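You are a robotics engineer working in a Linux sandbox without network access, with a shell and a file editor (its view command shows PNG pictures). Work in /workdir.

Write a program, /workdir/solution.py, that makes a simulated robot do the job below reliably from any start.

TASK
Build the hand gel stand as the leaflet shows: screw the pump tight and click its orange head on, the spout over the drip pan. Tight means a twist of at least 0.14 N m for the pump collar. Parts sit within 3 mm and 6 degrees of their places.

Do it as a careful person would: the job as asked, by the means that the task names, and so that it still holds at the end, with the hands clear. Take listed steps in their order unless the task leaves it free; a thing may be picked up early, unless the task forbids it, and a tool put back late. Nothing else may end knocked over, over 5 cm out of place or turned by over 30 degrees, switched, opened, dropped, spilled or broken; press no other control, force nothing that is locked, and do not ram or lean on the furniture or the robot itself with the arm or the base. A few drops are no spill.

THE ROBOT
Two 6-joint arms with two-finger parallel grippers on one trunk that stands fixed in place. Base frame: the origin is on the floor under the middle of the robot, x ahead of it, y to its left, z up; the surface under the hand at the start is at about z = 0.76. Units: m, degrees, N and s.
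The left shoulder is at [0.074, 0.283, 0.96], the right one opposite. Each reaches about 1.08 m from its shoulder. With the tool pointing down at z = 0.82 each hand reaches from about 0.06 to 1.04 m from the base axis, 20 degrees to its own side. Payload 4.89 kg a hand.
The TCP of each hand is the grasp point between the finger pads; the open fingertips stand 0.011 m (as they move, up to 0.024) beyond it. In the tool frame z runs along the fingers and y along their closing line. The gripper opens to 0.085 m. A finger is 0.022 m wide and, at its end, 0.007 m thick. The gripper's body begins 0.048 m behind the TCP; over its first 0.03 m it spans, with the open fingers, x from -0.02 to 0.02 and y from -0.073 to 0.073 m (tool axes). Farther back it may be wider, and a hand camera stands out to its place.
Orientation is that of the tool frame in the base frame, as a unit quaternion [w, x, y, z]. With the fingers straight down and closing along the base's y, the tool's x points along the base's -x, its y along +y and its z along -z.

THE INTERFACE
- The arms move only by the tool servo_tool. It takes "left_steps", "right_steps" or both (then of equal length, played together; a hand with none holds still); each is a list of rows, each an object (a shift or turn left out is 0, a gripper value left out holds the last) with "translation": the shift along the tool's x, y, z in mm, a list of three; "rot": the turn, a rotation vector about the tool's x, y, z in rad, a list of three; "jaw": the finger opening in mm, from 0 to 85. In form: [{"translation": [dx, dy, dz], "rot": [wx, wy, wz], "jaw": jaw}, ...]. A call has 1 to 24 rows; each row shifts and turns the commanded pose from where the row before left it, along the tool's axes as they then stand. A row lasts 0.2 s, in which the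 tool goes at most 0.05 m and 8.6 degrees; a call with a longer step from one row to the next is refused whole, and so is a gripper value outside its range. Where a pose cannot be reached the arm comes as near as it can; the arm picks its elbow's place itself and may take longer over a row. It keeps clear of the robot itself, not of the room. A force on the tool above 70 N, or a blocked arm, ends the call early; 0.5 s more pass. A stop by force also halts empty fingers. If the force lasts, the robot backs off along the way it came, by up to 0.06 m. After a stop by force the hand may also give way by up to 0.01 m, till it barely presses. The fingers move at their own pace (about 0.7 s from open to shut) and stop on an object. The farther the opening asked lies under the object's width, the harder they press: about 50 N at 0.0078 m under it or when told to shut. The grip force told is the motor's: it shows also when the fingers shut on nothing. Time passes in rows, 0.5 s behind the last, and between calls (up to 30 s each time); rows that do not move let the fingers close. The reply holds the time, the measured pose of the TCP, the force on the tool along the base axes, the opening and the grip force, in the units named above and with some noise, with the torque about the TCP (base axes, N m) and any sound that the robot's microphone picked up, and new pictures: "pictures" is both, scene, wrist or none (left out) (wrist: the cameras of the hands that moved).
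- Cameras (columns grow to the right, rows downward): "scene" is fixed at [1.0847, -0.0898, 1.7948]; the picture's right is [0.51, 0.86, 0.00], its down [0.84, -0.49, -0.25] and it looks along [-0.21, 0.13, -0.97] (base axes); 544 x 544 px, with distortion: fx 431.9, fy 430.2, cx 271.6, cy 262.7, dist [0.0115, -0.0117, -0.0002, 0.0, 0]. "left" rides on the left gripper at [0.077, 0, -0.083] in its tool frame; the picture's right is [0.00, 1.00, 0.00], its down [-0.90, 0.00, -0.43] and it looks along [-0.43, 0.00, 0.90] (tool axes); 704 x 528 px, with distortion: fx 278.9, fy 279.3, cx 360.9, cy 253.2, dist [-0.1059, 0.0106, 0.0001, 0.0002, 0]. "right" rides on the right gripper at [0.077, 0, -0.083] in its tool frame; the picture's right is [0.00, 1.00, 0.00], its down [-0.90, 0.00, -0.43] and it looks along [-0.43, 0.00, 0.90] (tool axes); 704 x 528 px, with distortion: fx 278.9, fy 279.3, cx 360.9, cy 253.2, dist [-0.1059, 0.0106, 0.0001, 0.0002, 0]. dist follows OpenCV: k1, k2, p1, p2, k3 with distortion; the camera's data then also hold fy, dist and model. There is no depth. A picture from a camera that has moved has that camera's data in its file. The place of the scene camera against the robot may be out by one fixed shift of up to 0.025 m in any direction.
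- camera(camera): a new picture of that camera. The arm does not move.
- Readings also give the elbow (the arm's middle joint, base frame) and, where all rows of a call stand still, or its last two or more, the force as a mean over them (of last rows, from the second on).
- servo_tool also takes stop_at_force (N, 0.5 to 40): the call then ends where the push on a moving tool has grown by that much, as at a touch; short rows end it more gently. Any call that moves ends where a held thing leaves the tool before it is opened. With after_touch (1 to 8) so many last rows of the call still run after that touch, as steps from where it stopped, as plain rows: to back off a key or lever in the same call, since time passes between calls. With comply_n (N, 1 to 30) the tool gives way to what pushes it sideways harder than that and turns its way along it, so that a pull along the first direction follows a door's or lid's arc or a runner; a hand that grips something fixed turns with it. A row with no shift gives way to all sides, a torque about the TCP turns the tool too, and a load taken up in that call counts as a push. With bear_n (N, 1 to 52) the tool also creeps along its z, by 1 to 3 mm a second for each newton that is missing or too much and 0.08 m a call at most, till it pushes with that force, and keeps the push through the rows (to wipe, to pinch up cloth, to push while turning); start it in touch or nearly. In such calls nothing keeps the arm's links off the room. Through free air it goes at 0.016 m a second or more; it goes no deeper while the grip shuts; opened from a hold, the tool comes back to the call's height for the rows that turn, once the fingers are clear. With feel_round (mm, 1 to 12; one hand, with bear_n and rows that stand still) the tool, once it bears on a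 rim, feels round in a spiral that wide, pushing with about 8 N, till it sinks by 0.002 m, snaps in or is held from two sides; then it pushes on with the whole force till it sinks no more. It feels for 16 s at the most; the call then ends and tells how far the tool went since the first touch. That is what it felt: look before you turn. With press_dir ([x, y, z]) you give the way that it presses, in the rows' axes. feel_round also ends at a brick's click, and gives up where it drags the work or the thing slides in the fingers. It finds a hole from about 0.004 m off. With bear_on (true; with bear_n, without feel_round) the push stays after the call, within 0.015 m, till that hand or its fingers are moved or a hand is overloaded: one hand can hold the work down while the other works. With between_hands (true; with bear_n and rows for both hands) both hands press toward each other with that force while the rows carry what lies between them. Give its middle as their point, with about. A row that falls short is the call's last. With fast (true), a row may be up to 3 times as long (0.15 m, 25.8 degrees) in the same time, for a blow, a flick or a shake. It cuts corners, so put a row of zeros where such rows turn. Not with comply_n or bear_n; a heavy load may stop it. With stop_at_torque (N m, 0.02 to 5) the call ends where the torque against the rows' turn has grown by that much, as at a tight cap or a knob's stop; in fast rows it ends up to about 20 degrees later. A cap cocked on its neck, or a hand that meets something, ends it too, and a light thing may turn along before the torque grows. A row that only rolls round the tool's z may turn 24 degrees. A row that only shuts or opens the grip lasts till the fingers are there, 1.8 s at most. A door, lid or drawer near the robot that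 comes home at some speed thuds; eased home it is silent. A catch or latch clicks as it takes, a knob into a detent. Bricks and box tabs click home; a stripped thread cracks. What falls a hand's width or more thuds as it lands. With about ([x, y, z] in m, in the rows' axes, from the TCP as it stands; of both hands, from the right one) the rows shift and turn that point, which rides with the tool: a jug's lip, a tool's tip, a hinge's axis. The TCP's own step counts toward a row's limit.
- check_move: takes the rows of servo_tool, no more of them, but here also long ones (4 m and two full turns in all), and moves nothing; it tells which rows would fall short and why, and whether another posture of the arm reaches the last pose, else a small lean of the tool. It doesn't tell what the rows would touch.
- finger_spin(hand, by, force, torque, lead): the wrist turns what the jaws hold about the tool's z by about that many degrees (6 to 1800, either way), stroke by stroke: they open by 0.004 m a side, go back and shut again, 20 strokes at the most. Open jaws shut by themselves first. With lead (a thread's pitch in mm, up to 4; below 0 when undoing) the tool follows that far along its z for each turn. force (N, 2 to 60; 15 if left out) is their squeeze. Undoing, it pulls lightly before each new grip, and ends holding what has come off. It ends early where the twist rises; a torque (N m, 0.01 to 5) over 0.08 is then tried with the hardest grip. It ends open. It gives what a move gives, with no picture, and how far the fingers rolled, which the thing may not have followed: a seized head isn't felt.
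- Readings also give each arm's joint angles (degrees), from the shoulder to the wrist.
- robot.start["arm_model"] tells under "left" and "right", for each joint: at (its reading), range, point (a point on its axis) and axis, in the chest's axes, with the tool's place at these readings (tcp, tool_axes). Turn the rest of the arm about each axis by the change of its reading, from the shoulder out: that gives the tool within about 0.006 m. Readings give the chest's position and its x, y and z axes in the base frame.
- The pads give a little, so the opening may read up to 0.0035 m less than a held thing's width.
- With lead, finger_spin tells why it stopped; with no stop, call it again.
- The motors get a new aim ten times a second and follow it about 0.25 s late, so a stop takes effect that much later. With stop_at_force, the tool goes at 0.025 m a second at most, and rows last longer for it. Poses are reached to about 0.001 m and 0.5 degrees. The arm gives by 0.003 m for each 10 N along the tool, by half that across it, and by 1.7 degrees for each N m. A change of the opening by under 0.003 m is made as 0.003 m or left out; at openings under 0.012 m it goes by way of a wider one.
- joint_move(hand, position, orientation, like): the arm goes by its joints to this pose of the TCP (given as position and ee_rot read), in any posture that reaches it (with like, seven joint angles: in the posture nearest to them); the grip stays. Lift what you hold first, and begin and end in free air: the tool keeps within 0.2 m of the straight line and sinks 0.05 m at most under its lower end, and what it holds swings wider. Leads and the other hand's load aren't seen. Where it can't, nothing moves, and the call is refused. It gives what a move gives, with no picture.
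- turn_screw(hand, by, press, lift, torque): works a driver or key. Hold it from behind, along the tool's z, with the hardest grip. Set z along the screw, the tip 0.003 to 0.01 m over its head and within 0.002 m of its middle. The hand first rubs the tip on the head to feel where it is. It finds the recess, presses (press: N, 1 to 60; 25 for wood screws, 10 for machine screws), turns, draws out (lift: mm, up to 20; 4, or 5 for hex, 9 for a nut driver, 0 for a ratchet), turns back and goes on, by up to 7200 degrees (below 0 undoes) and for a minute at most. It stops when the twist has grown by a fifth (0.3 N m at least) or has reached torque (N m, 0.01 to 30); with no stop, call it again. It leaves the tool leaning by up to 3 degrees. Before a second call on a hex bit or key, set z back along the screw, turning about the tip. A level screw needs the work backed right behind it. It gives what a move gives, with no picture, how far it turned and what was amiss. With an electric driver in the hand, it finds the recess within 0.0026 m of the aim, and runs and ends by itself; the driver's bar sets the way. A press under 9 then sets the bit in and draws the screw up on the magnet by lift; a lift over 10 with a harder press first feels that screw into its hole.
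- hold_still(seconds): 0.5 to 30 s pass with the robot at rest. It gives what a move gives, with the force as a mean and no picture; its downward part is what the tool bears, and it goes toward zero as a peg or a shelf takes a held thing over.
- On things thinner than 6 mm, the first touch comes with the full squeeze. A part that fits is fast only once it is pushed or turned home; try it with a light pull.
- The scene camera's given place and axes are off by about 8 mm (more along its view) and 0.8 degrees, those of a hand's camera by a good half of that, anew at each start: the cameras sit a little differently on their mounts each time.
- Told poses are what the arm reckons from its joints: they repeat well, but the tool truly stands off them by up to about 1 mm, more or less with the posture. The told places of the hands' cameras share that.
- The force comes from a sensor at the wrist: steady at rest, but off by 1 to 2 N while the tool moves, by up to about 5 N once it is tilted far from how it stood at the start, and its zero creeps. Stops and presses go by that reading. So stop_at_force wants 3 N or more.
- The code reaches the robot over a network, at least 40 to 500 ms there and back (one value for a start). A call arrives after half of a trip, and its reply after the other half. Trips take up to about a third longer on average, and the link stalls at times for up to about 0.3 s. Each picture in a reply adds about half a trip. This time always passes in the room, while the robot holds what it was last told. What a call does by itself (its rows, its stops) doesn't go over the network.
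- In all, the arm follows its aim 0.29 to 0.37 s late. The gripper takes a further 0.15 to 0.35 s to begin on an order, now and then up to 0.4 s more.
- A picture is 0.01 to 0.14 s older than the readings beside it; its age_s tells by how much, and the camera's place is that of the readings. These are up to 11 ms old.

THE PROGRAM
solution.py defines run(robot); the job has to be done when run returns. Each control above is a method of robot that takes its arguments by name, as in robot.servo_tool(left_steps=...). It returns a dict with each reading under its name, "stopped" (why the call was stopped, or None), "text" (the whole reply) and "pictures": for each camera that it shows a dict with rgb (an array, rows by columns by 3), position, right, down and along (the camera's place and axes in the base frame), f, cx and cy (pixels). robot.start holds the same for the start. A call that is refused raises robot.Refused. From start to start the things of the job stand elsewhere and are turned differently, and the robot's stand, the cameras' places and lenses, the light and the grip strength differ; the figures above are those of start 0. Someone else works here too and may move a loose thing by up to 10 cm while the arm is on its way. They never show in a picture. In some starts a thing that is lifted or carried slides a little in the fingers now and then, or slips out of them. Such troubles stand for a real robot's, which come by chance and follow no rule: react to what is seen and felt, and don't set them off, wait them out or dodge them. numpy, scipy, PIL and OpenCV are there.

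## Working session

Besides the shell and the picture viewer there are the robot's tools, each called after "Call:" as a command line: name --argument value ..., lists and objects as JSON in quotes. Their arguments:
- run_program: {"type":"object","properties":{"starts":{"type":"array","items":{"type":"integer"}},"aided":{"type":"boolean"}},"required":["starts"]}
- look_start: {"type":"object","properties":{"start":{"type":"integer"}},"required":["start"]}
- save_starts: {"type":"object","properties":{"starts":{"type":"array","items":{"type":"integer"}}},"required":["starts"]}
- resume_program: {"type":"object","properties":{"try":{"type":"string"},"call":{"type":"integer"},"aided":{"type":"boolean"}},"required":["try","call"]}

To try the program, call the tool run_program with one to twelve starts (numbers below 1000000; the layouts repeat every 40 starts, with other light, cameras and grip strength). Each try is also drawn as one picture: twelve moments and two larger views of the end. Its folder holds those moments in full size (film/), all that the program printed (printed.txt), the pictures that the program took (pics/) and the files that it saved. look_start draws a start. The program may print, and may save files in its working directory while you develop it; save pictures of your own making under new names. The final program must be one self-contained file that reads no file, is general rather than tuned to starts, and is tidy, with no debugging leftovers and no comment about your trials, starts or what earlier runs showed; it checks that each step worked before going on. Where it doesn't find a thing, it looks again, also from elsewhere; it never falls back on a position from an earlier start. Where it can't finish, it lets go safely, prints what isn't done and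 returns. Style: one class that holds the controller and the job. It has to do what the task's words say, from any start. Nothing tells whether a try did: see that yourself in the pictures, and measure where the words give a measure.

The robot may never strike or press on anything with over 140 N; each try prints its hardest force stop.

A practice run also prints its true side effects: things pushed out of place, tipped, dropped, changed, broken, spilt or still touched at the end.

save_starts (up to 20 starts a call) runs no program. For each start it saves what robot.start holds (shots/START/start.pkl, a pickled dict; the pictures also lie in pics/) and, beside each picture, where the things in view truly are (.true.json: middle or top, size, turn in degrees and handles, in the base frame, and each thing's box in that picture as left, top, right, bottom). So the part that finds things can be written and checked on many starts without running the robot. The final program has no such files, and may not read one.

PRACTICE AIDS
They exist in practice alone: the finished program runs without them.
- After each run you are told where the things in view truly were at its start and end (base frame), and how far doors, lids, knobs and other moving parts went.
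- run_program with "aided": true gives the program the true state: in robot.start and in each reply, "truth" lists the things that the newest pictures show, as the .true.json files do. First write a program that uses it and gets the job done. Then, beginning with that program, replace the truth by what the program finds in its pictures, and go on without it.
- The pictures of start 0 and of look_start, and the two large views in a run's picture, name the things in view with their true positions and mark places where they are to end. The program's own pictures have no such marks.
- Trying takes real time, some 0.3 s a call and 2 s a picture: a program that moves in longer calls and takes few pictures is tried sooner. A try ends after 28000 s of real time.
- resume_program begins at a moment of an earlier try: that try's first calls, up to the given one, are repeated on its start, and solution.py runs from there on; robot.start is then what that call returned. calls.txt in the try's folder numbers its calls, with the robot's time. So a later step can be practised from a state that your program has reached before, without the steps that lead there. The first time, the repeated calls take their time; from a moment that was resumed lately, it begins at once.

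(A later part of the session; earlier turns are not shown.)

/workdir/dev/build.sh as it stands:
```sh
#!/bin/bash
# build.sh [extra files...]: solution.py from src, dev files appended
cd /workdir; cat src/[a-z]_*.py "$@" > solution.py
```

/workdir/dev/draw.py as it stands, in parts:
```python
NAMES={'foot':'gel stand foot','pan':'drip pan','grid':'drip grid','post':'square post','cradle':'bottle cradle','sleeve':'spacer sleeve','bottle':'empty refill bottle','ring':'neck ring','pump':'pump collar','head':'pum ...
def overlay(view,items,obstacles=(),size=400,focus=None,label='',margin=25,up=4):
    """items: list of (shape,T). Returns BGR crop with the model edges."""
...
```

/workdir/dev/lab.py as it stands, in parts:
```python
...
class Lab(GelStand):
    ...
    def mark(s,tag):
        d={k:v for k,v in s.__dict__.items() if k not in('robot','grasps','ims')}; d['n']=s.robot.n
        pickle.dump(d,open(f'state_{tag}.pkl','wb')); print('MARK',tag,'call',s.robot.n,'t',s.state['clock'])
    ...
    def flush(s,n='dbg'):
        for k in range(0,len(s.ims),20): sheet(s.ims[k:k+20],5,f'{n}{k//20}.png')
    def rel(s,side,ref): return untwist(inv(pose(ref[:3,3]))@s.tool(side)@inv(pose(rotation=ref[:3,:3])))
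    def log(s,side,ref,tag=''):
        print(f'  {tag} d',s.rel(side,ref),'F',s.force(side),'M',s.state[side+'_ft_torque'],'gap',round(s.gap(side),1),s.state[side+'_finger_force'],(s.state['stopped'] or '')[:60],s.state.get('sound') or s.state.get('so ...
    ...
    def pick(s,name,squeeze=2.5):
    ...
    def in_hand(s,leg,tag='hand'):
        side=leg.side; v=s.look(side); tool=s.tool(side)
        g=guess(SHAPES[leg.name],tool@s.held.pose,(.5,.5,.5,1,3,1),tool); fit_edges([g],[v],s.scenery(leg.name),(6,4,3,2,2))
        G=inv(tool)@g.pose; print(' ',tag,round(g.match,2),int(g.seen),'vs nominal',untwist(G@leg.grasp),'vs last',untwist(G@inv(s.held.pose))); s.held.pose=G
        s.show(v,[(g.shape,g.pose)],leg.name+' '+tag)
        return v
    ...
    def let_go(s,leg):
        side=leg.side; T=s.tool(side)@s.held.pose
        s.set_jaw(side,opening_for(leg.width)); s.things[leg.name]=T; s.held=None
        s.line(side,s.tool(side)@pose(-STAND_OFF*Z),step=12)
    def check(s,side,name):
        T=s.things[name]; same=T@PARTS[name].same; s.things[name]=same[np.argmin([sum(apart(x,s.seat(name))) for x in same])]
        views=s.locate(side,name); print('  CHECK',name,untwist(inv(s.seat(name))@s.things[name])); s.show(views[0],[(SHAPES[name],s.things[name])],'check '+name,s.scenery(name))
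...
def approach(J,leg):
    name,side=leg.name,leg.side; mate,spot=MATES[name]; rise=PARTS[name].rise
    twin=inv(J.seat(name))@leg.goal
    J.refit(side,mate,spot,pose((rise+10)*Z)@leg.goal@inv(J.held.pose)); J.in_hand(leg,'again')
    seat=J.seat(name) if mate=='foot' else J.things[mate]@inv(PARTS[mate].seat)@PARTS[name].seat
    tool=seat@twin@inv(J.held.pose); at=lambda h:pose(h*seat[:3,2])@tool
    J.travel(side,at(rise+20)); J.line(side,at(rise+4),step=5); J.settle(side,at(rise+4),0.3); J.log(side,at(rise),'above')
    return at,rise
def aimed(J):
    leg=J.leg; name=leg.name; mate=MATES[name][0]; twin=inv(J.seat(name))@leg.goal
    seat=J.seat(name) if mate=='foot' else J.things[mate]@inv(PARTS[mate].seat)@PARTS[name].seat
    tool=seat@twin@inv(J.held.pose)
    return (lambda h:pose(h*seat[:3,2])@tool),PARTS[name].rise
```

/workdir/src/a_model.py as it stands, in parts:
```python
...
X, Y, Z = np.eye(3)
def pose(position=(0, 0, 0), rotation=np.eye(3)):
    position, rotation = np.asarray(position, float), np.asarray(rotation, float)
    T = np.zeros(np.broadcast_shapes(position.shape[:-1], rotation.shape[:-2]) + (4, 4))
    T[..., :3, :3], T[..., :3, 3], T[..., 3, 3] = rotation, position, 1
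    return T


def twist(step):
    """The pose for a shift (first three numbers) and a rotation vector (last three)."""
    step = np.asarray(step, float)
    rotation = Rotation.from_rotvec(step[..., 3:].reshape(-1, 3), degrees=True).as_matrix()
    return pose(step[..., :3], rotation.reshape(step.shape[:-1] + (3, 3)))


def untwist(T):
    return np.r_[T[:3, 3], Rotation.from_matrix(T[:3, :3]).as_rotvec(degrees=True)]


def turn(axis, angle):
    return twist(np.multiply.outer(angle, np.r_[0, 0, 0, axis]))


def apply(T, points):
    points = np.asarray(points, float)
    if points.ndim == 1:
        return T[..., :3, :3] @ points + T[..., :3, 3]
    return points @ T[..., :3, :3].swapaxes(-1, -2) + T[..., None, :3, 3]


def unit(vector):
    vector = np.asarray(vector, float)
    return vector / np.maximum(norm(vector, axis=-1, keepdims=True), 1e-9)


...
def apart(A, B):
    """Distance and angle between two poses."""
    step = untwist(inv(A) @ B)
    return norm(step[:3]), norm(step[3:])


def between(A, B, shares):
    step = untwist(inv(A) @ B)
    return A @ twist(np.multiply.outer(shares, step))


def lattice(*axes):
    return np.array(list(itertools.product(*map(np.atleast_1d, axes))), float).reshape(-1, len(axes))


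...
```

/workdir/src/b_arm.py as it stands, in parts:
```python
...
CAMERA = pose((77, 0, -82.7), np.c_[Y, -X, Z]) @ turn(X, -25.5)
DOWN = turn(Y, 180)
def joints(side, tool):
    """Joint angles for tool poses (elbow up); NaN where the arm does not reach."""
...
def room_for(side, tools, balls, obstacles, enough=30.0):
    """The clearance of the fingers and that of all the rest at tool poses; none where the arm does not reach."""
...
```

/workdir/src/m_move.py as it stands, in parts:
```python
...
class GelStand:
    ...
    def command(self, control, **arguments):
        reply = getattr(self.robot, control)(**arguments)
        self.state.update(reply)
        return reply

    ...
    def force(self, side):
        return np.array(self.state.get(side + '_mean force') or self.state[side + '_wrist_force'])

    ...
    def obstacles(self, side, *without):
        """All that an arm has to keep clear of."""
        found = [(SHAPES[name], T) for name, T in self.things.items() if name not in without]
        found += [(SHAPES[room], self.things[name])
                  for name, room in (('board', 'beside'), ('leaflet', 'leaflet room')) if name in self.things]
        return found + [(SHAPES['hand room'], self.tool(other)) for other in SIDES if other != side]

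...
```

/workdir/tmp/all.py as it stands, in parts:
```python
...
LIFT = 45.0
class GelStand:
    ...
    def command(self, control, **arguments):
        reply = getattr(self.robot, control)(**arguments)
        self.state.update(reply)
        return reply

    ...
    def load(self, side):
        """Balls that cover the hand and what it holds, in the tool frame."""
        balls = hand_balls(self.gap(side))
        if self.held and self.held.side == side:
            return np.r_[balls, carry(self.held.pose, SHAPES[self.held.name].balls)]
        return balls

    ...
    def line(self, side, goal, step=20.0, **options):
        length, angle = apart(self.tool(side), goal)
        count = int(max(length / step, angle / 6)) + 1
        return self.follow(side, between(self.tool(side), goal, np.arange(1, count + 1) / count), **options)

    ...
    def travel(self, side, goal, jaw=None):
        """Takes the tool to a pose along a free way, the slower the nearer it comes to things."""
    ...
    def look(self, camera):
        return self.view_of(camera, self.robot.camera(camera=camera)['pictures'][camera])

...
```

Call:
resume_program --try "011_start16" --call 223

```text
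start 16: the program ran to its end; ended at 492 s after 24 calls; force stops 0; side effects: none; picture: runs/012_start16/film.png
truly, at the start (base frame, m): drip pan middle [0.563, 0.221, 0.781], turned -76.0 degrees; drip grid middle [0.774, 0.229, 0.785], turned -19.0 degrees; square post middle [0.805, 0.13, 0.866], turned -90.0 degrees; bottle cradle middle [0.674, 0.129, 0.786], turned 108.0 degrees; spacer sleeve middle [0.795, 0.337, 0.788], turned 3.0 degrees; empty refill bottle middle [0.714, -0.152, 0.826], turned 134.0 degrees; neck ring middle [0.597, -0.284, 0.781], turned 145.0 degrees; hand gel sign middle [0.844, -0.285, 0.816], turned 18.0 degrees; pump collar middle [0.889, -0.133, 0.777], turned -96.0 degrees; pump head middle [0.507, -0.171, 0.769], turned -83.0 degrees; wet wipe pack middle [0.602, 0.509, 0.836], turned -7.0 degrees; gel stand foot middle [0.693, -0.02, 0.783], turned -90.0 degrees; green parts board middle [0.71, -0.02, 0.808], turned -90.0 degrees; wet wipe pack middle [0.708, 0.462, 0.785], turned -4.0 degrees; wet wipe pack middle [0.692, 0.565, 0.876], turned -87.0 degrees; wet wipe pack middle [0.434, 0.488, 0.785], turned -40.0 degrees
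truly, at the end (base frame, m): drip pan middle [0.643, -0.02, 0.798], turned -90.0 degrees; drip grid middle [0.642, -0.02, 0.806], turned -90.0 degrees; square post middle [0.76, -0.02, 0.871], turned -90.0 degrees; bottle cradle middle [0.726, -0.02, 0.81], turned -90.0 degrees; spacer sleeve middle [0.76, -0.02, 0.853], turned -90.0 degrees; empty refill bottle middle [0.714, -0.152, 0.826], turned 134.0 degrees; neck ring middle [0.597, -0.284, 0.781], turned 145.0 degrees; hand gel sign middle [0.844, -0.285, 0.816], turned 18.0 degrees; pump collar middle [0.889, -0.133, 0.777], turned -96.0 degrees; pump head middle [0.507, -0.171, 0.769], turned -83.0 degrees; gel stand foot middle [0.693, -0.02, 0.783], turned -90.0 degrees; green parts board middle [0.71, -0.02, 0.808], turned -90.0 degrees; gel stand leaflet middle [1.047, -0.162, 0.893], turned -90.0 degrees; wet wipe pack middle [0.708, 0.462, 0.785], turned -4.0 degrees
  enter d [ -0.19   0.22 136.35   0.06   0.07   0.12] F [ 0.5  -2.2   2.16] M [0.26, 0.24, 0.16] gap 27.6 17.4  
  slide126 d [ -0.09  -0.18 125.95  -0.21  -0.29  -0.19] F [-0.25 -1.87  4.38] M [0.32, 0.25, 0.24] gap 27.6 16.8  
  slide123 d [  0.51   0.72 123.05   0.05   0.18  -0.24] F [ 0.06 -2.16  2.17] M [0.32, 0.22, 0.2] gap 27.6 17.4  
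  slide120 d [ -0.19   0.02 119.85  -0.33  -0.14   0.26] F [ 0.44 -1.94  2.31] M [0.24, 0.17, 0.15] gap 27.6 17.3  
  slide117 d [ -0.29  -0.18 116.65   0.05   0.18  -0.24] F [ 0.38 -1.76  2.69] M [0.22, 0.24, 0.13] gap 27.6 17.6  
  slide114 d [  0.01   0.52 114.25   0.39  -0.16   0.22] F [-0.24 -1.51  2.79] M [0.14, 0.21, 0.1] gap 27.6 17.8  
  slide111 d [  0.31   0.12 111.45  -0.35   0.08  -0.11] F [-1.13 -2.01  5.2 ] M [0.29, 0.24, 0.22] gap 27.6 17.5  
  slide108 d [ -0.29  -0.18 107.05   0.09  -0.04   0.01] F [ 0.2  -2.    2.94] M [0.27, 0.3, 0.18] gap 27.6 17.4  
  slide105 d [ -0.19   0.22 105.25   0.09  -0.04   0.01] F [-0.11 -1.89  3.68] M [0.25, 0.29, 0.16] gap 27.6 17.2  
  slide102 d [ -0.39   0.42 102.45   0.09  -0.04   0.01] F [ 0.04 -2.36  3.33] M [0.32, 0.27, 0.2] gap 27.6 17.7  
  slide99 d [ 0.11  0.32 98.15  0.09  0.07  0.01] F [-0.08 -2.06  2.55] M [0.3, 0.27, 0.19] gap 27.6 17.6  
  slide96 d [ 0.41  0.02 96.05  0.09 -0.04  0.01] F [-0.38 -1.7   3.16] M [0.23, 0.3, 0.18] gap 27.6 17.6  
  slide93 d [-0.09 -0.08 93.75 -0.27 -0.15  0.03] F [-0.65 -1.55  3.63] M [0.23, 0.31, 0.17] gap 27.6 16.9  
  slide d [0.81 0.22 2.85 0.07 0.32 0.13] F [-1.61 -2.42  2.69] M [0.22, 0.31, 0.18] gap 27.6 17.7  
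  rest d [0.81 0.22 2.95 0.07 0.32 0.13] F [-1.82 -2.47  2.3 ] M [0.22, 0.36, 0.19] gap 27.6 17.3  
  home d [0.51 0.22 1.95 0.09 0.07 0.01] F [-1.82 -2.47  2.3 ] M [0.22, 0.15, 0.15] gap 27.6 17.2 stopped in row 5 (left hand): the force on the tool changed  
  seated 0.81 108 vs nominal [-0.91  0.2  -0.45  0.27  1.85  0.09] vs last [-0.17  0.05 -0.06  0.19  1.05  0.08]
locate sleeve 0.86 354 None tilt 0.23 z 824.7
  CHECK sleeve [-0.48 -0.62  0.17 -0.15  0.21 -0.8 ]
MARK done_sleeve call 247 t 492.2
```

```bash
cd /workdir; echo /workdir/runs/012_start16/state_done_sleeve.pkl > dev/resume.txt
python - <<'EOF'
import pickle,numpy as np
p,c=pickle.load(open('/workdir/tmp/fit2.pkl','rb'))[:2]
print(p[16,'pump collar'].round(4).tolist())
EOF
cat > dev/x1.py <<'EOF'
def insert(J,leg):
    name=leg.name; side=leg.side; at,rise=approach(J,leg); J.mark('above_'+name)
    J.line(side,at(rise-5),step=0.7,stop_at_force=3); J.log(side,at(0),'enter')
    if J.state['stopped']: return False
    J.line(side,at(4),step=3,stop_at_force=9); J.log(side,at(0),'slide')
    if J.state['stopped']: return False
    J.line(side,at(-4),step=0.7,stop_at_force=5); J.log(side,at(0),'home')
    J.in_hand(leg,'seated')
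    J.let_go(leg); J.check(side,name); J.mark('done_'+name); return True
def run(robot):
    J=Lab(robot)
    try:
        for name in ('bottle','ring'):
            if not insert(J,J.pick(name)): return
        T=pickle.load(open('/workdir/tmp/fit2.pkl','rb'))[0][16,'pump collar']; T[:3,3]*=1000
        J.things['pump']=T
        for k in range(3):
            leg=J.pick('pump'); side=leg.side
            if leg.final: break
            tool=leg.goal@inv(J.held.pose); J.travel(side,pose(LIFT*Z)@tool); J.line(side,pose(4*Z)@tool,step=10); J.line(side,pose(-4*Z)@tool,step=0.7,stop_at_force=3); J.log(side,tool,'down')
            J.let_go(leg); J.mark(f'staged{k}')
        at,rise=approach(J,leg); J.mark('above_pump')
        J.line(side,at(14),step=3,stop_at_force=4); J.log(side,at(0),'tube')
        J.line(side,at(-8),step=0.7,stop_at_force=4); J.log(side,at(0),'home'); J.mark('on_pump')
        J.in_hand(leg,'seated')
        J.let_go(leg); J.check(side,'pump'); J.mark('set_pump')
    finally: J.flush()
EOF
dev/build.sh dev/draw.py dev/lab.py dev/x1.py
```

```text
[[-0.995, -0.0001, 0.0999, 0.8901], [0.0999, 0.0011, 0.995, -0.1153], [-0.0003, 1.0, -0.0011, 0.7775], [0.0, 0.0, 0.0, 1.0]]
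```

Call:
resume_program --try "012_start16" --call 247 --aided true

```text
start 16: the program ran to its end; ended at 545 s after 28 calls; force stops 0; side effects: gs bottle is still touched; picture: runs/013_start16/film.png
truly, at the start (base frame, m): drip pan middle [0.563, 0.221, 0.781], turned -76.0 degrees; drip grid middle [0.774, 0.229, 0.785], turned -19.0 degrees; square post middle [0.805, 0.13, 0.866], turned -90.0 degrees; bottle cradle middle [0.674, 0.129, 0.786], turned 108.0 degrees; spacer sleeve middle [0.795, 0.337, 0.788], turned 3.0 degrees; empty refill bottle middle [0.714, -0.152, 0.826], turned 134.0 degrees; neck ring middle [0.597, -0.284, 0.781], turned 145.0 degrees; hand gel sign middle [0.844, -0.285, 0.816], turned 18.0 degrees; pump collar middle [0.889, -0.133, 0.777], turned -96.0 degrees; pump head middle [0.507, -0.171, 0.769], turned -83.0 degrees; wet wipe pack middle [0.602, 0.509, 0.836], turned -7.0 degrees; gel stand foot middle [0.693, -0.02, 0.783], turned -90.0 degrees; green parts board middle [0.71, -0.02, 0.808], turned -90.0 degrees; wet wipe pack middle [0.708, 0.462, 0.785], turned -4.0 degrees; wet wipe pack middle [0.692, 0.565, 0.876], turned -87.0 degrees; wet wipe pack middle [0.434, 0.488, 0.785], turned -40.0 degrees
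truly, at the end (base frame, m): drip pan middle [0.643, -0.02, 0.798], turned -90.0 degrees; drip grid middle [0.642, -0.02, 0.806], turned -90.0 degrees; square post middle [0.758, -0.02, 0.871], turned -90.0 degrees; bottle cradle middle [0.724, -0.02, 0.812], turned -90.0 degrees; spacer sleeve middle [0.758, -0.02, 0.857], turned -90.0 degrees; empty refill bottle middle [0.704, -0.02, 0.877], turned 180.0 degrees; neck ring middle [0.597, -0.284, 0.781], turned 145.0 degrees; hand gel sign middle [0.844, -0.285, 0.816], turned 18.0 degrees; pump collar middle [0.889, -0.133, 0.777], turned -96.0 degrees; pump head middle [0.507, -0.171, 0.769], turned -83.0 degrees; gel stand foot middle [0.693, -0.02, 0.783], turned -90.0 degrees; green parts board middle [0.71, -0.02, 0.808], turned -90.0 degrees; gel stand leaflet middle [1.047, -0.162, 0.893], turned -90.0 degrees
truly, parts that move: kitchen scale tare button slides from 0 (shut) to 2 (open) mm: -0 at the start, -0 to -0 on the way, -0 at the end
locate bottle 0.76 1188 [-0.3 -0.   0.1] tilt 0.05 z 771.07
leg bottle left True 48 [   0.     -3.56   85.28 -119.27  119.27   15.7 ]
  near d [-2.    2.52 11.13 -0.14 -0.08  0.13] F [ 1.03 -1.09  1.15] M [0.2, 0.15, 0.01] gap 64.1 0.0  
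  at d [ 0.2  -0.38 -0.07  0.19  0.25 -0.34] F [ 1.16 -0.85  0.79] M [0.12, 0.17, 0.0] gap 64.1 0.2  
  settled d [ 0.6   0.12  0.03 -0.2  -0.09 -0.39] F [ 0.64 -1.15  1.33] M [0.19, 0.09, 0.0] gap 64.1 0.1  
  shut d [ 0.6   0.12  0.03 -0.2  -0.09 -0.39] F [ 0.61 -1.04  1.4 ] M [0.15, 0.1, 0.0] gap 48.0 16.9  
  lifted d [ 0.3  -0.08 45.03 -0.1  -0.14 -0.37] F [ 0.76 -1.33  0.83] M [0.15, 0.13, 0.0] gap 48.0 17.7  
  hand 0.74 521 vs nominal [ 0.19 -0.23 -0.11  0.19  0.19 -0.31] vs last [-0.14  0.28 -0.05  0.36 -0.01  0.05]
  mate cradle 0.69 756 moved [ 0.41  0.26  0.01  0.25 -0.07  0.5 ] vs seat [-0.18 -0.31  0.78 -0.13 -0.02 -0.41]
  again 0.76 520 vs nominal [ 0.21 -0.1  -0.09 -0.05  0.23 -0.14] vs last [ 0.02  0.13  0.02 -0.23  0.04  0.17]
  above d [ 0.23 -0.46  3.7  -0.14 -0.33  0.06] F [-0.09 -0.83  1.  ] M [0.09, -0.01, 0.04] gap 48.0 17.3  
MARK above_bottle call 273 t 539.4
  enter d [ 0.05  0.28 26.4  -0.25  0.37  0.05] F [ 0.26 -1.93  2.26] M [0.23, 0.07, 0.08] gap 48.0 17.9  
  slide d [ 1.15 -0.22 25.7   0.2  -0.33  0.11] F [ 0.26 -1.93  2.26] M [0.15, -0.16, 0.07] gap 48.0 17.3 stopped in row 4 (left hand): the force on the tool changed
```

```bash
cd /workdir; ls runs/013_start16/film | tail -4; python - <<'EOF'
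import cv2
im=cv2.imread('/workdir/runs/013_start16/film.png'); print(im.shape)
EOF
```

```text
08_519s.png
09_519s.png
10_545s.png
11_545s.png
(1000, 1280, 3)
```

View /workdir/runs/013_start16/film.png

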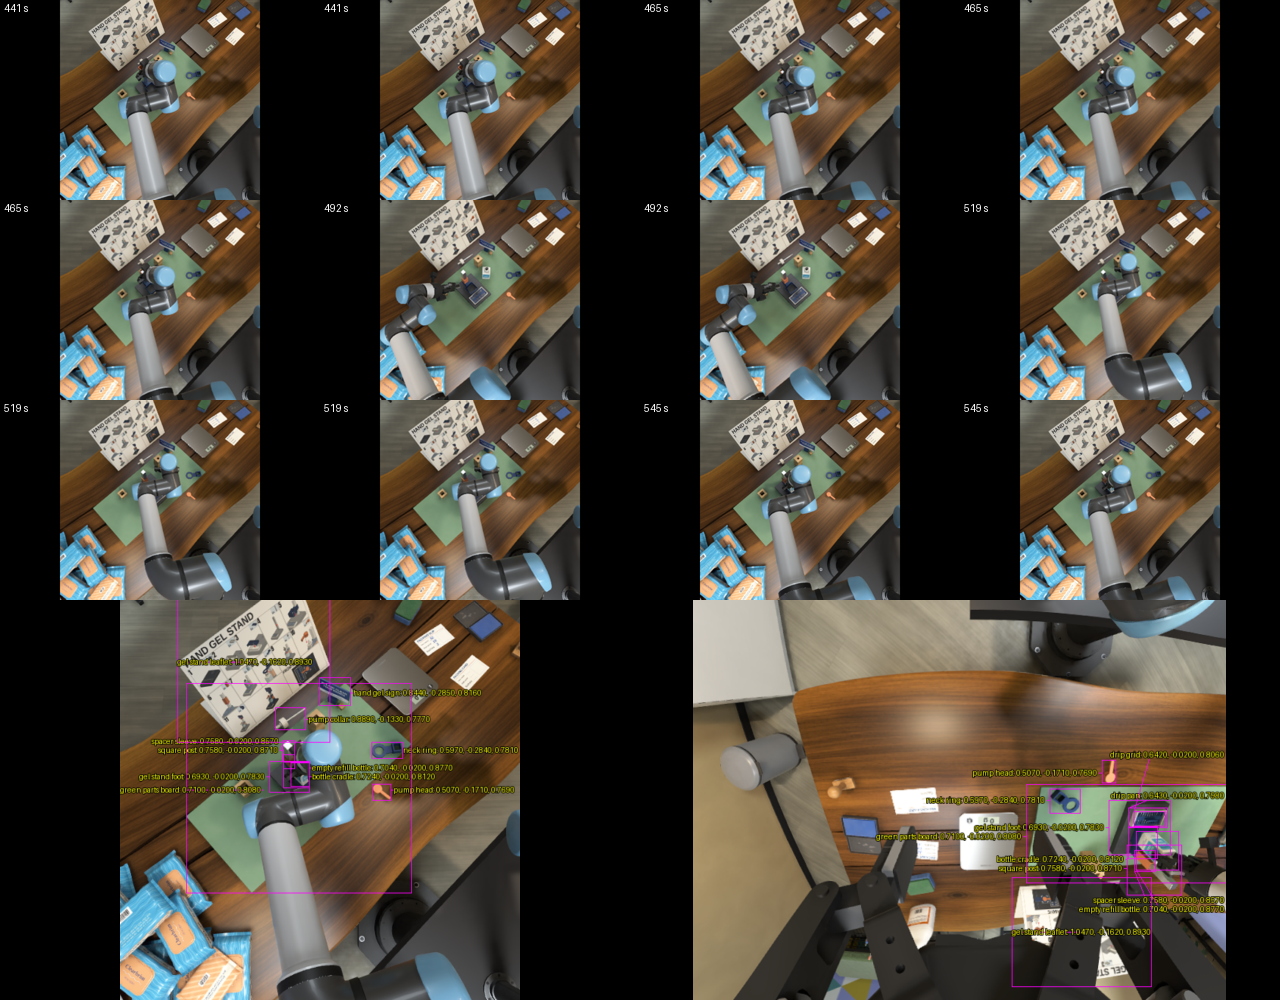

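```bash
cd /workdir; echo /workdir/runs/013_start16/state_above_bottle.pkl > dev/resume.txt
python - <<'EOF'
s=open('/workdir/src/m_move.py').read()
s=s.replace("""        self.state.update(reply)
""","""        self.state = reply
""")
open('/workdir/src/m_move.py','w').write(s)
EOF
cat >> dev/lab.py <<'EOF'
def side_view(J,side,point,az,far=200,el=20):
    a=-np.array([np.cos(np.radians(el))*np.cos(np.radians(az)),np.cos(np.radians(el))*np.sin(np.radians(az)),np.sin(np.radians(el))])
    for sg in(1,-1):
        d=unit(sg*Z-a*(sg*Z@a)); C=pose(np.array(point)-far*a,np.c_[np.cross(d,a),d,a])@turn(X,-12)@inv(CAMERA)
        r=room_for(side,C[None],J.load(side),J.obstacles(side)); print('side view',r,joints(side,C))
        if r.min()>10: J.travel(side,C); return
def snap(J,side,point,label,r=45):
    v=J.look(side); s=SimpleNamespace(edge=lattice((-r,r),(-r,r),(-r,r))*0.7)
    J.ims.append(overlay(v,[],focus=[(s,pose(point))],label=label,size=360,margin=0))
EOF
cat > dev/x1.py <<'EOF'
def run(robot):
    J=Lab(robot)
    try:
        leg=J.leg; side=leg.side; at,rise=aimed(J); P=apply(J.things['foot'],(45,0,50))
        side_view(J,'right',P,-110,190,30)
        for h in (32,30,28.5,27,25.5,24,22,20,17,14):
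            J.line(side,at(h),step=1); J.log(side,at(0),f'h{h}'); snap(J,'right',P,f'h{h}',60)
            print('     ',[J.robot.truth[NAMES[n]]['centre']+[J.robot.truth[NAMES[n]]['tilt']] for n in('cradle','bottle','post')])
            if J.force(side)[2]>15: break
    finally: J.flush()
EOF
dev/build.sh dev/draw.py dev/lab.py dev/x1.py
```

```text
(no output)
```

Call:
resume_program --try "013_start16" --call 273 --aided true

```text
start 16: the program ran to its end; ended at 560 s after 20 calls; force stops 0; side effects: gs bottle is still touched; picture: runs/014_start16/film.png
truly, at the start (base frame, m): drip pan middle [0.563, 0.221, 0.781], turned -76.0 degrees; drip grid middle [0.774, 0.229, 0.785], turned -19.0 degrees; square post middle [0.805, 0.13, 0.866], turned -90.0 degrees; bottle cradle middle [0.674, 0.129, 0.786], turned 108.0 degrees; spacer sleeve middle [0.795, 0.337, 0.788], turned 3.0 degrees; empty refill bottle middle [0.714, -0.152, 0.826], turned 134.0 degrees; neck ring middle [0.597, -0.284, 0.781], turned 145.0 degrees; hand gel sign middle [0.844, -0.285, 0.816], turned 18.0 degrees; pump collar middle [0.889, -0.133, 0.777], turned -96.0 degrees; pump head middle [0.507, -0.171, 0.769], turned -83.0 degrees; wet wipe pack middle [0.602, 0.509, 0.836], turned -7.0 degrees; gel stand foot middle [0.693, -0.02, 0.783], turned -90.0 degrees; green parts board middle [0.71, -0.02, 0.808], turned -90.0 degrees; wet wipe pack middle [0.708, 0.462, 0.785], turned -4.0 degrees; wet wipe pack middle [0.692, 0.565, 0.876], turned -87.0 degrees; wet wipe pack middle [0.434, 0.488, 0.785], turned -40.0 degrees
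truly, at the end (base frame, m): drip pan middle [0.643, -0.02, 0.798], turned -90.0 degrees; drip grid middle [0.642, -0.02, 0.806], turned -90.0 degrees; square post middle [0.76, -0.02, 0.871], turned -90.0 degrees; bottle cradle middle [0.725, -0.02, 0.81], turned -90.0 degrees; spacer sleeve middle [0.76, -0.021, 0.853], turned -90.0 degrees; empty refill bottle middle [0.703, -0.02, 0.865], turned 180.0 degrees; neck ring middle [0.597, -0.284, 0.781], turned 145.0 degrees; hand gel sign middle [0.844, -0.285, 0.816], turned 18.0 degrees; pump collar middle [0.889, -0.133, 0.777], turned -96.0 degrees; pump head middle [0.507, -0.171, 0.769], turned -83.0 degrees; gel stand foot middle [0.693, -0.02, 0.783], turned -90.0 degrees; green parts board middle [0.71, -0.02, 0.808], turned -90.0 degrees; gel stand leaflet middle [1.047, -0.162, 0.893], turned -90.0 degrees
truly, parts that move: kitchen scale tare button slides from 0 (shut) to 2 (open) mm: -0 at the start, -0 to -0 on the way, -0 at the end
side view [[-58.1  -56.48]] [  5.1   31.99 103.59 159.67  48.94 -55.77]
side view [[0. 0.]] [nan nan nan nan nan nan]
  h32 d [ 0.35 -0.22 32.6  -0.14  0.25  0.06] F [-0.01 -1.23  1.12] M [0.18, 0.03, 0.05] gap 48.0 17.6  
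      [[0.726, -0.02, 0.81, 0], [0.704, -0.02, 0.884, 0], [0.76, -0.02, 0.871, 0]]
  h30 d [-0.25  0.08 29.5   0.33 -0.11  0.01] F [ 0.31 -0.98  1.06] M [0.15, 0.1, 0.05] gap 48.0 17.2  
      [[0.726, -0.02, 0.81, 0], [0.703, -0.02, 0.88, 0], [0.76, -0.02, 0.871, 0]]
  h28.5 d [ 0.55  0.08 29.2  -0.37 -0.1   0.03] F [ 0.39 -0.98  1.33] M [0.13, 0.09, 0.04] gap 48.0 17.8  
      [[0.726, -0.02, 0.81, 0], [0.704, -0.02, 0.88, 0], [0.76, -0.02, 0.871, 0]]
  h27 d [-0.15  0.38 26.9  -0.14  0.25  0.06] F [ 0.19 -1.21  0.63] M [0.17, 0.05, 0.06] gap 48.0 17.9  
      [[0.725, -0.02, 0.81, 0], [0.703, -0.02, 0.878, 0], [0.76, -0.02, 0.871, 0]]
  h25.5 d [-0.15  0.28 24.8   0.28 -0.1  -0.46] F [ 0.55 -1.11  1.3 ] M [0.13, 0.13, 0.06] gap 48.0 17.5  
      [[0.725, -0.02, 0.81, 0], [0.703, -0.02, 0.876, 0], [0.76, -0.02, 0.871, 0]]
  h24 d [-0.05  0.28 24.7   0.33 -0.11  0.01] F [ 0.7  -1.01  1.2 ] M [0.11, 0.16, 0.04] gap 48.0 17.8  
      [[0.725, -0.02, 0.81, 0], [0.703, -0.02, 0.876, 0], [0.76, -0.02, 0.871, 0]]
  h22 d [ 0.35 -0.82 21.7  -0.15  0.25  0.17] F [ 0.15 -0.83  1.37] M [0.1, 0.04, 0.03] gap 48.0 16.9  
      [[0.725, -0.02, 0.81, 0], [0.703, -0.021, 0.873, 0], [0.76, -0.02, 0.871, 0]]
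  h20 d [-0.35  0.98 19.6  -0.37 -0.1   0.03] F [ 0.73 -1.15  1.25] M [0.17, 0.14, 0.06] gap 48.0 17.4  
      [[0.725, -0.02, 0.81, 0], [0.703, -0.019, 0.87, 0], [0.76, -0.02, 0.871, 0]]
  h17 d [ 0.05 -0.62 17.4   0.31 -0.11  0.12] F [ 0.67 -1.21  1.18] M [0.18, 0.14, 0.06] gap 48.0 17.6  
      [[0.725, -0.02, 0.81, 0], [0.703, -0.02, 0.868, 0], [0.76, -0.02, 0.871, 0]]
  h14 d [-0.05 -0.32 13.7  -0.15  0.25  0.17] F [ 0.37 -1.47  1.29] M [0.19, 0.08, 0.05] gap 48.0 17.8  
      [[0.725, -0.02, 0.81, 0], [0.703, -0.02, 0.865, 0], [0.76, -0.02, 0.871, 0]]
```

```bash
cd /workdir; cat dev/e4.py | head -40; head -70 runs/007_start16/printed.txt | cut -c1-170
```

```text
from col import *
DOWN=np.diag([-1,1,-1.])
def run(robot):
    x=X(robot)
    def call(h,rows,tag='',**kw):
        x.st=robot.servo_tool(**{h+'_steps':rows},**kw); s=x.st
        print(tag,s['clock'],s[h+'_position'],s[h+'_ee_rot'],s[h+'_wrist_force'],s[h+'_finger_gap'],s[h+'_finger_force'],s['stopped'])
    x.go('left',(0.65,0.12,1.1),DOWN); x.go('right',(0.55,-0.3,1.15),DOWN)
    for i in range(4): call('left',[{}]*2,'still')
    for i in range(5): call('left',[{'translation':[0.3,0,0]},{},{}],'0.3')
    for i in range(3): call('left',[{'rot':[0.004,0,0]},{},{}],'rot')
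    x.go('left',(0.65,0.12,1.1),DOWN)
    x.go('right',*view((0.62,-0.10,1.17),(0.62,0.12,1.17),(0,0,-1)))
    for yaw in (0,90):
        x.go('left',(0.65,0.12,1.1),Rz(yaw)@DOWN)
        for j in ((85,) if yaw==0 else (85,50,25,0)):
            call('left',[{'jaw':j}]+[{}]*3,'jaw'); x.shot('right',f'{yaw} {j}'); x.shot('left',f'{yaw} {j}')
    for j in (10,8,20,22,21,40): call('left',[{'jaw':j}],f'jaw {j}')
    print(x.st['text'])
    x.save()
go left [0.65 0.12 1.1 ] err [ 0.2 -0.2 -0.4] 0.16 None [15.3, 21.6, 0.0, 70.3, 91.9, 90.0, 15.3] t 1.6
go right [ 0.55 -0.3   1.15] err [0.2 0.9 0.2] 0.16 None [-1.6, -0.8, 0.0, 89.7, 89.0, 89.9, -1.6] t 3.1
still 4.2 [0.65, 0.12, 1.0999] [0.0, 0.0, 1.0, 0.0] [-0.3, -0.4, 0.3] 0.0852 0.1 None
still 5.3 [0.65, 0.12, 1.0999] [0.0, 0.0, 1.0, 0.0] [-0.5, -0.1, 0.0] 0.0852 0.0 None
still 6.4 [0.65, 0.12, 1.0999] [0.0, 0.0, 1.0, 0.0] [-0.1, -0.3, 0.2] 0.0852 0.2 None
still 7.5 [0.65, 0.12, 1.0999] [0.0, 0.0, 1.0, 0.0] [-0.4, -0.4, -0.1] 0.0852 0.1 None
0.3 8.8 [0.65, 0.12, 1.0999] [0.0, 0.0, 1.0, 0.0] [-0.3, -0.7, 0.0] 0.0852 0.2 None
0.3 10.1 [0.65, 0.12, 1.0999] [0.0, 0.0, 1.0, 0.0] [0.0, -0.5, 0.1] 0.0852 0.1 None
0.3 11.4 [0.6493, 0.1207, 1.1] [0.0, 0.0, 1.0, 0.0] [0.0, -0.5, 0.0] 0.0852 0.0 None
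0.3 12.7 [0.6486, 0.1201, 1.0998] [0.0, 0.0, 1.0, 0.0] [-0.1, -0.4, 0.1] 0.0852 0.2 None
0.3 14.0 [0.6486, 0.1201, 1.0998] [0.0, 0.0, 1.0, 0.0] [-0.1, -0.4, 0.0] 0.0852 0.0 None
rot 15.3 [0.6486, 0.1201, 1.0998] [0.0, 0.0, 1.0, 0.0] [-0.1, -0.2, 0.3] 0.0852 0.0 None
rot 16.6 [0.6486, 0.1202, 1.0999] [0.001, 0.0, 1.0, -0.005] [0.2, -0.3, -0.2] 0.0852 0.0 None
rot 17.9 [0.6486, 0.1203, 1.0998] [0.001, 0.0, 1.0, -0.005] [0.2, -0.4, -0.3] 0.0852 0.0 None
go left [0.65 0.12 1.1 ] err [ 0.   0.1 -0.1] 0.49 None [15.1, 21.7, 0.0, 70.1, 91.6, 89.7, 15.2] t 18.8
go right [0.62   0.008  1.1362] err [ -3.8 -13.7   0.5] 5.98 None [5.5, 52.6, 0.0, 64.1, -66.7, 21.5, -97.5] t 22.9
go left [0.65 0.12 1.1 ] err [-0.1  0.   0.3] 0.16 None [15.3, 21.6, 0.0, 70.3, 91.9, 90.1, 15.4] t 23.8
jaw 25.3 [0.6499, 0.12, 1.1003] [0.0, 0.0, 1.0, 0.001] [-0.2, -0.6, -0.1] 0.0852 0.1 None
go left [0.65 0.12 1.1 ] err [ 0.2 -0.2 -0.2] 0.3 None [15.4, 21.6, 0.0, 70.3, 92.0, 90.2, 105.6] t 28.5
jaw 30.0 [0.6502, 0.1198, 1.0999] [-0.002, 0.708, -0.706, -0.001] [-0.5, -0.4, 0.1] 0.0852 0.0 None
jaw 32.4 [0.6502, 0.1198, 1.0999] [-0.002, 0.708, -0.706, -0.001] [-0.2, -0.4, 0.4] 0.0504 0.1 None
jaw 34.8 [0.6502, 0.1198, 1.0999] [-0.002, 0.708, -0.706, -0.001] [-0.3, -0.3, 0.1] 0.0252 0.0 None
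jaw 37.2 [0.6502, 0.1198, 1.0999] [-0.002, 0.708, -0.706, -0.001] [-0.4, -0.6, 0.0] 0.0 27.3 None
jaw 10 38.8 [0.6502, 0.1198, 1.0999] [-0.002, 0.708, -0.706, -0.001] [-0.4, -0.3, 0.2] 0.0101 0.1 None
jaw 8 40.3 [0.6502, 0.1198, 1.0999] [-0.002, 0.708, -0.706, -0.001] [-0.2, -0.7, 0.2] 0.0079 0.1 None
jaw 20 41.6 [0.6502, 0.1198, 1.0999] [-0.002, 0.708, -0.706, -0.001] [-0.4, -0.3, 0.3] 0.0199 0.1 None
jaw 22 43.1 [0.6502, 0.1198, 1.0999] [-0.002, 0.708, -0.706, -0.001] [-0.2, -0.5, -0.2] 0.0233 0.0 None
jaw 21 44.6 [0.6502, 0.1198, 1.0999] [-0.002, 0.708, -0.706, -0.001] [-0.1, -0.5, 0.4] 0.0199 0.0 None
jaw 40 46.1 [0.6502, 0.1198, 1.0999] [-0.002, 0.708, -0.706, -0.001] [-0.1, -0.2, 0.0] 0.0401 0.1 None
clock: 46.1
left_position: [0.6502, 0.1198, 1.0999]
left_ee_rot: [-0.002, 0.708, -0.706, -0.001]
left_wrist_force: [-0.1, -0.2, 0.0]
left_mean force: [-0.23, -0.41, 0.11]
left_ft_torque: [0.03, 0.0, 0.0]
left_finger_gap: 0.0401
left_finger_force: 0.1
left_joint angles: [15.4, 21.6, 0.0, 70.4, 92.1, 90.2, 105.4]
left_elbow: [0.2088, 0.3722, 1.3551]
right_position: [0.6162, -0.0056, 1.1367]
right_ee_rot: [0.587, -0.369, -0.424, -0.584]
right_wrist_force: [0.7, 0.5, 3.4]
right_mean force: [0.72, 0.37, 3.37]
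right_ft_torque: [-0.61, -0.21, 0.11]
right_finger_gap: 0.0852
right_finger_force: 0.0
right_joint angles: [5.5, 52.7, 0.0, 64.1, -66.7, 21.7, -97.6]
right_elbow: [0.396, -0.3811, 1.218]
left joints allow a turn about the tool's z of: [280.0, -70.0]
chest position: [0.0001, -0.0, 0.9601]
chest axes: [[1.0, 0.0, 0.0], [0.0, 1.0, 0.0], [0.0, 0.0, 1.0]]
```

```bash
cd /workdir; cat > dev/x2.py <<'EOF'
def run(robot):
    J=Lab(robot); side='left'; aim=[J.tool(side)]; rng=np.random.default_rng(1)
    def go(path,rest=3):
        P=[aim[0]]+list(path); st=[untwist(inv(a)@b) for a,b in zip(P,P[1:])]+[np.zeros(6)]*rest; aim[0]=P[-1]
        rows=[{'translation':s[:3].tolist(),'rot':np.radians(s[3:]).tolist()} for s in st]
        for k in range(0,len(rows),24): J.command('servo_tool',left_steps=rows[k:k+24])
        return J.rel(side,aim[0])
    def ln(g,step):
        l,a=apart(aim[0],g); n=int(max(l/step,a/7))+1; return go(between(aim[0],g,np.arange(1,n+1)/n))
    for T in (pose((700,50,1120))@turn(Y,-30)@turn(Z,40)@DOWN,pose((850,100,1100))@turn(Z,-70)@DOWN):
        print('far',ln(T,40))
        E=[]
        for k in range(14): E.append(ln(pose(-1.0*Z)@aim[0],2))
        print('vertical 1mm\n',np.array(E))
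        E=[ln(pose(-6.0*Z)@aim[0],0.7) for k in range(6)]; print('vertical 6 slow rms',np.sqrt(np.mean(np.square(E),0)))
        E=[ln(pose(np.r_[rng.normal(0,.6,2),0])@aim[0],2) for k in range(8)]; print('lateral rms',np.sqrt(np.mean(np.square(E),0)))
        E=[]
        for k in range(8):
            g=pose(np.r_[rng.normal(0,.6,2),0])@aim[0]; E.append(go([pose((3,3,4))@g@twist((0,0,0,1,1,1))]*2+[g]))
        print('kick rms',np.sqrt(np.mean(np.square(E),0)))
        E=[]
        for k in range(8):
            g=pose(np.r_[rng.normal(0,.6,2),0])@aim[0]; E.append(go([pose((0,0,10))@g]*2+[g]))
        print('hop rms',np.sqrt(np.mean(np.square(E),0)))
EOF
dev/build.sh dev/draw.py dev/lab.py dev/x2.py
```

```text
(no output)
```

Call:
run_program --starts '[16]' --aided true

```text
start 16: the program ran to its end; ended at 171 s after 90 calls; force stops 0; side effects: none; picture: runs/015_start16/film.png
truly, at the start (base frame, m): drip pan middle [0.563, 0.221, 0.781], turned -76.0 degrees; drip grid middle [0.774, 0.229, 0.785], turned -19.0 degrees; square post middle [0.805, 0.13, 0.866], turned -90.0 degrees; bottle cradle middle [0.674, 0.129, 0.786], turned 108.0 degrees; spacer sleeve middle [0.795, 0.337, 0.788], turned 3.0 degrees; empty refill bottle middle [0.714, -0.152, 0.826], turned 134.0 degrees; neck ring middle [0.597, -0.284, 0.781], turned 145.0 degrees; hand gel sign middle [0.844, -0.285, 0.816], turned 18.0 degrees; pump collar middle [0.889, -0.133, 0.777], turned -96.0 degrees; pump head middle [0.507, -0.171, 0.769], turned -83.0 degrees; wet wipe pack middle [0.602, 0.509, 0.836], turned -7.0 degrees; gel stand foot middle [0.693, -0.02, 0.783], turned -90.0 degrees; green parts board middle [0.71, -0.02, 0.808], turned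 -90.0 degrees; wet wipe pack middle [0.708, 0.462, 0.785], turned -4.0 degrees; wet wipe pack middle [0.692, 0.565, 0.876], turned -87.0 degrees; wet wipe pack middle [0.434, 0.488, 0.785], turned -40.0 degrees
truly, at the end (base frame, m): drip pan middle [0.563, 0.221, 0.781], turned -76.0 degrees; drip grid middle [0.774, 0.229, 0.785], turned -19.0 degrees; square post middle [0.805, 0.13, 0.866], turned -90.0 degrees; bottle cradle middle [0.674, 0.129, 0.786], turned 108.0 degrees; spacer sleeve middle [0.795, 0.337, 0.788], turned 3.0 degrees; empty refill bottle middle [0.714, -0.152, 0.826], turned 134.0 degrees; neck ring middle [0.597, -0.284, 0.781], turned 145.0 degrees; hand gel sign middle [0.844, -0.285, 0.816], turned 18.0 degrees; pump collar middle [0.889, -0.133, 0.777], turned -96.0 degrees; pump head middle [0.507, -0.171, 0.769], turned -83.0 degrees; gel stand foot middle [0.693, -0.02, 0.783], turned -90.0 degrees; green parts board middle [0.71, -0.02, 0.808], turned -90.0 degrees; gel stand leaflet middle [1.047, -0.162, 0.893], turned -90.0 degrees
far [-0.5   0.2   0.3  -0.02 -0.   -0.17]
vertical 1mm
 [[-0.6   0.2   0.2  -0.02 -0.   -0.17]
 [-0.7   0.4   0.2  -0.02 -0.   -0.17]
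 [ 0.2  -0.5   0.4  -0.02 -0.   -0.17]
 [ 0.1  -0.4   0.2  -0.02 -0.   -0.17]
 [ 0.1  -0.3   0.4  -0.02 -0.   -0.17]
 [ 0.1  -0.3   0.1  -0.02 -0.   -0.17]
 [ 0.1  -0.4   0.3  -0.02 -0.   -0.17]
 [ 0.2  -0.3   0.5  -0.02 -0.   -0.17]
 [ 0.1  -0.4   0.3  -0.02 -0.   -0.17]
 [-0.1  -0.4   0.3  -0.02 -0.   -0.17]
 [ 0.1  -0.4   0.4  -0.02 -0.   -0.17]
 [ 0.1  -0.2   0.2  -0.02 -0.   -0.17]
 [-0.   -0.5   0.2  -0.02 -0.   -0.17]
 [ 0.1  -0.3  -0.4  -0.02 -0.   -0.17]]
vertical 6 slow rms [0.31 1.31 1.19 0.02 0.   0.17]
lateral rms [0.25 2.39 2.08 0.02 0.   0.17]
kick rms [0.49 2.19 1.67 0.06 0.04 0.17]
hop rms [0.7  2.13 1.59 0.06 0.07 0.11]
far [-10.    -5.    -4.2   -1.37  -1.56   6.24]
vertical 1mm
 [[-10.2   -5.1   -3.9   -1.47  -1.49   6.4 ]
 [ -9.9   -5.1   -3.9   -1.47  -1.49   6.4 ]
 [-10.    -5.    -3.8   -1.47  -1.49   6.4 ]
 [-10.    -5.    -3.8   -1.47  -1.49   6.4 ]
 [-10.    -5.1   -3.8   -1.47  -1.49   6.4 ]
 [-10.    -5.2   -3.7   -1.47  -1.49   6.4 ]
 [-10.1   -5.    -3.6   -1.47  -1.49   6.4 ]
 [-10.1   -5.3   -3.6   -1.47  -1.49   6.4 ]
 [-10.2   -5.1   -3.7   -1.47  -1.49   6.4 ]
 [ -9.7   -5.8   -3.7   -1.47  -1.49   6.4 ]
 [ -9.4   -5.7   -3.7   -1.47  -1.49   6.4 ]
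 [ -9.5   -5.6   -3.6   -1.47  -1.49   6.4 ]
 [ -9.4   -5.6   -3.5   -1.47  -1.49   6.4 ]
 [ -9.4   -5.7   -3.5   -1.47  -1.49   6.4 ]]
vertical 6 slow rms [9.09 6.04 4.77 1.47 1.49 6.4 ]
lateral rms [8.67 6.12 5.63 1.47 1.49 6.4 ]
kick rms [8.36 6.01 5.25 1.64 1.55 6.35]
hop rms [8.57 5.74 5.18 1.69 1.61 6.4 ]
```

```bash
cd /workdir; cat > dev/x2.py <<'EOF'
def run(robot):
    J=Lab(robot); side='left'
    J.line(side,pose((650,200,1150))@DOWN,step=40)
    def test(tag,t,r,n,rest=3):
        A=J.tool(side); want=np.linalg.matrix_power(twist(np.r_[t,np.degrees(r)]),n)
        J.command('servo_tool',left_steps=[{'translation':list(t),'rot':list(r)}]*n+[{}]*rest)
        print(tag,'want',untwist(want),'got',untwist(inv(A)@J.tool(side)),J.state['stopped'] or '')
    O=(0,0,0)
    test('20x.26',(.26,0,0),O,20); test('20x.04',(0,.04,0),O,20); test('20x.44',(0,0,.44),O,20); test('20x.66',(0,.66,0),O,20);test('20x1.37',(1.37,-1.37,0),O,20)
    test('20x.004',O,(.004,0,0),20); test('20x.0004',O,(0,0,.0014),20); test('20x.014',O,(0,0,.014),20); test('20x-.016',O,(0,0,-.016),20)
    test('big',(10,0,-3),(0.0234,0.0345,0.1234),8); test('big',(-10,0,3),(-0.0234,-0.0345,-0.1234),8)
    for k in range(8): test('r',O,(0,0.002,0),1)
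    for k in range(8): test('t',(0,0,0.25),O,1)
    for k in range(8): test('t',(0,0.25,0),O,1)
EOF
dev/build.sh dev/draw.py dev/lab.py dev/x2.py
```

```text
(no output)
```

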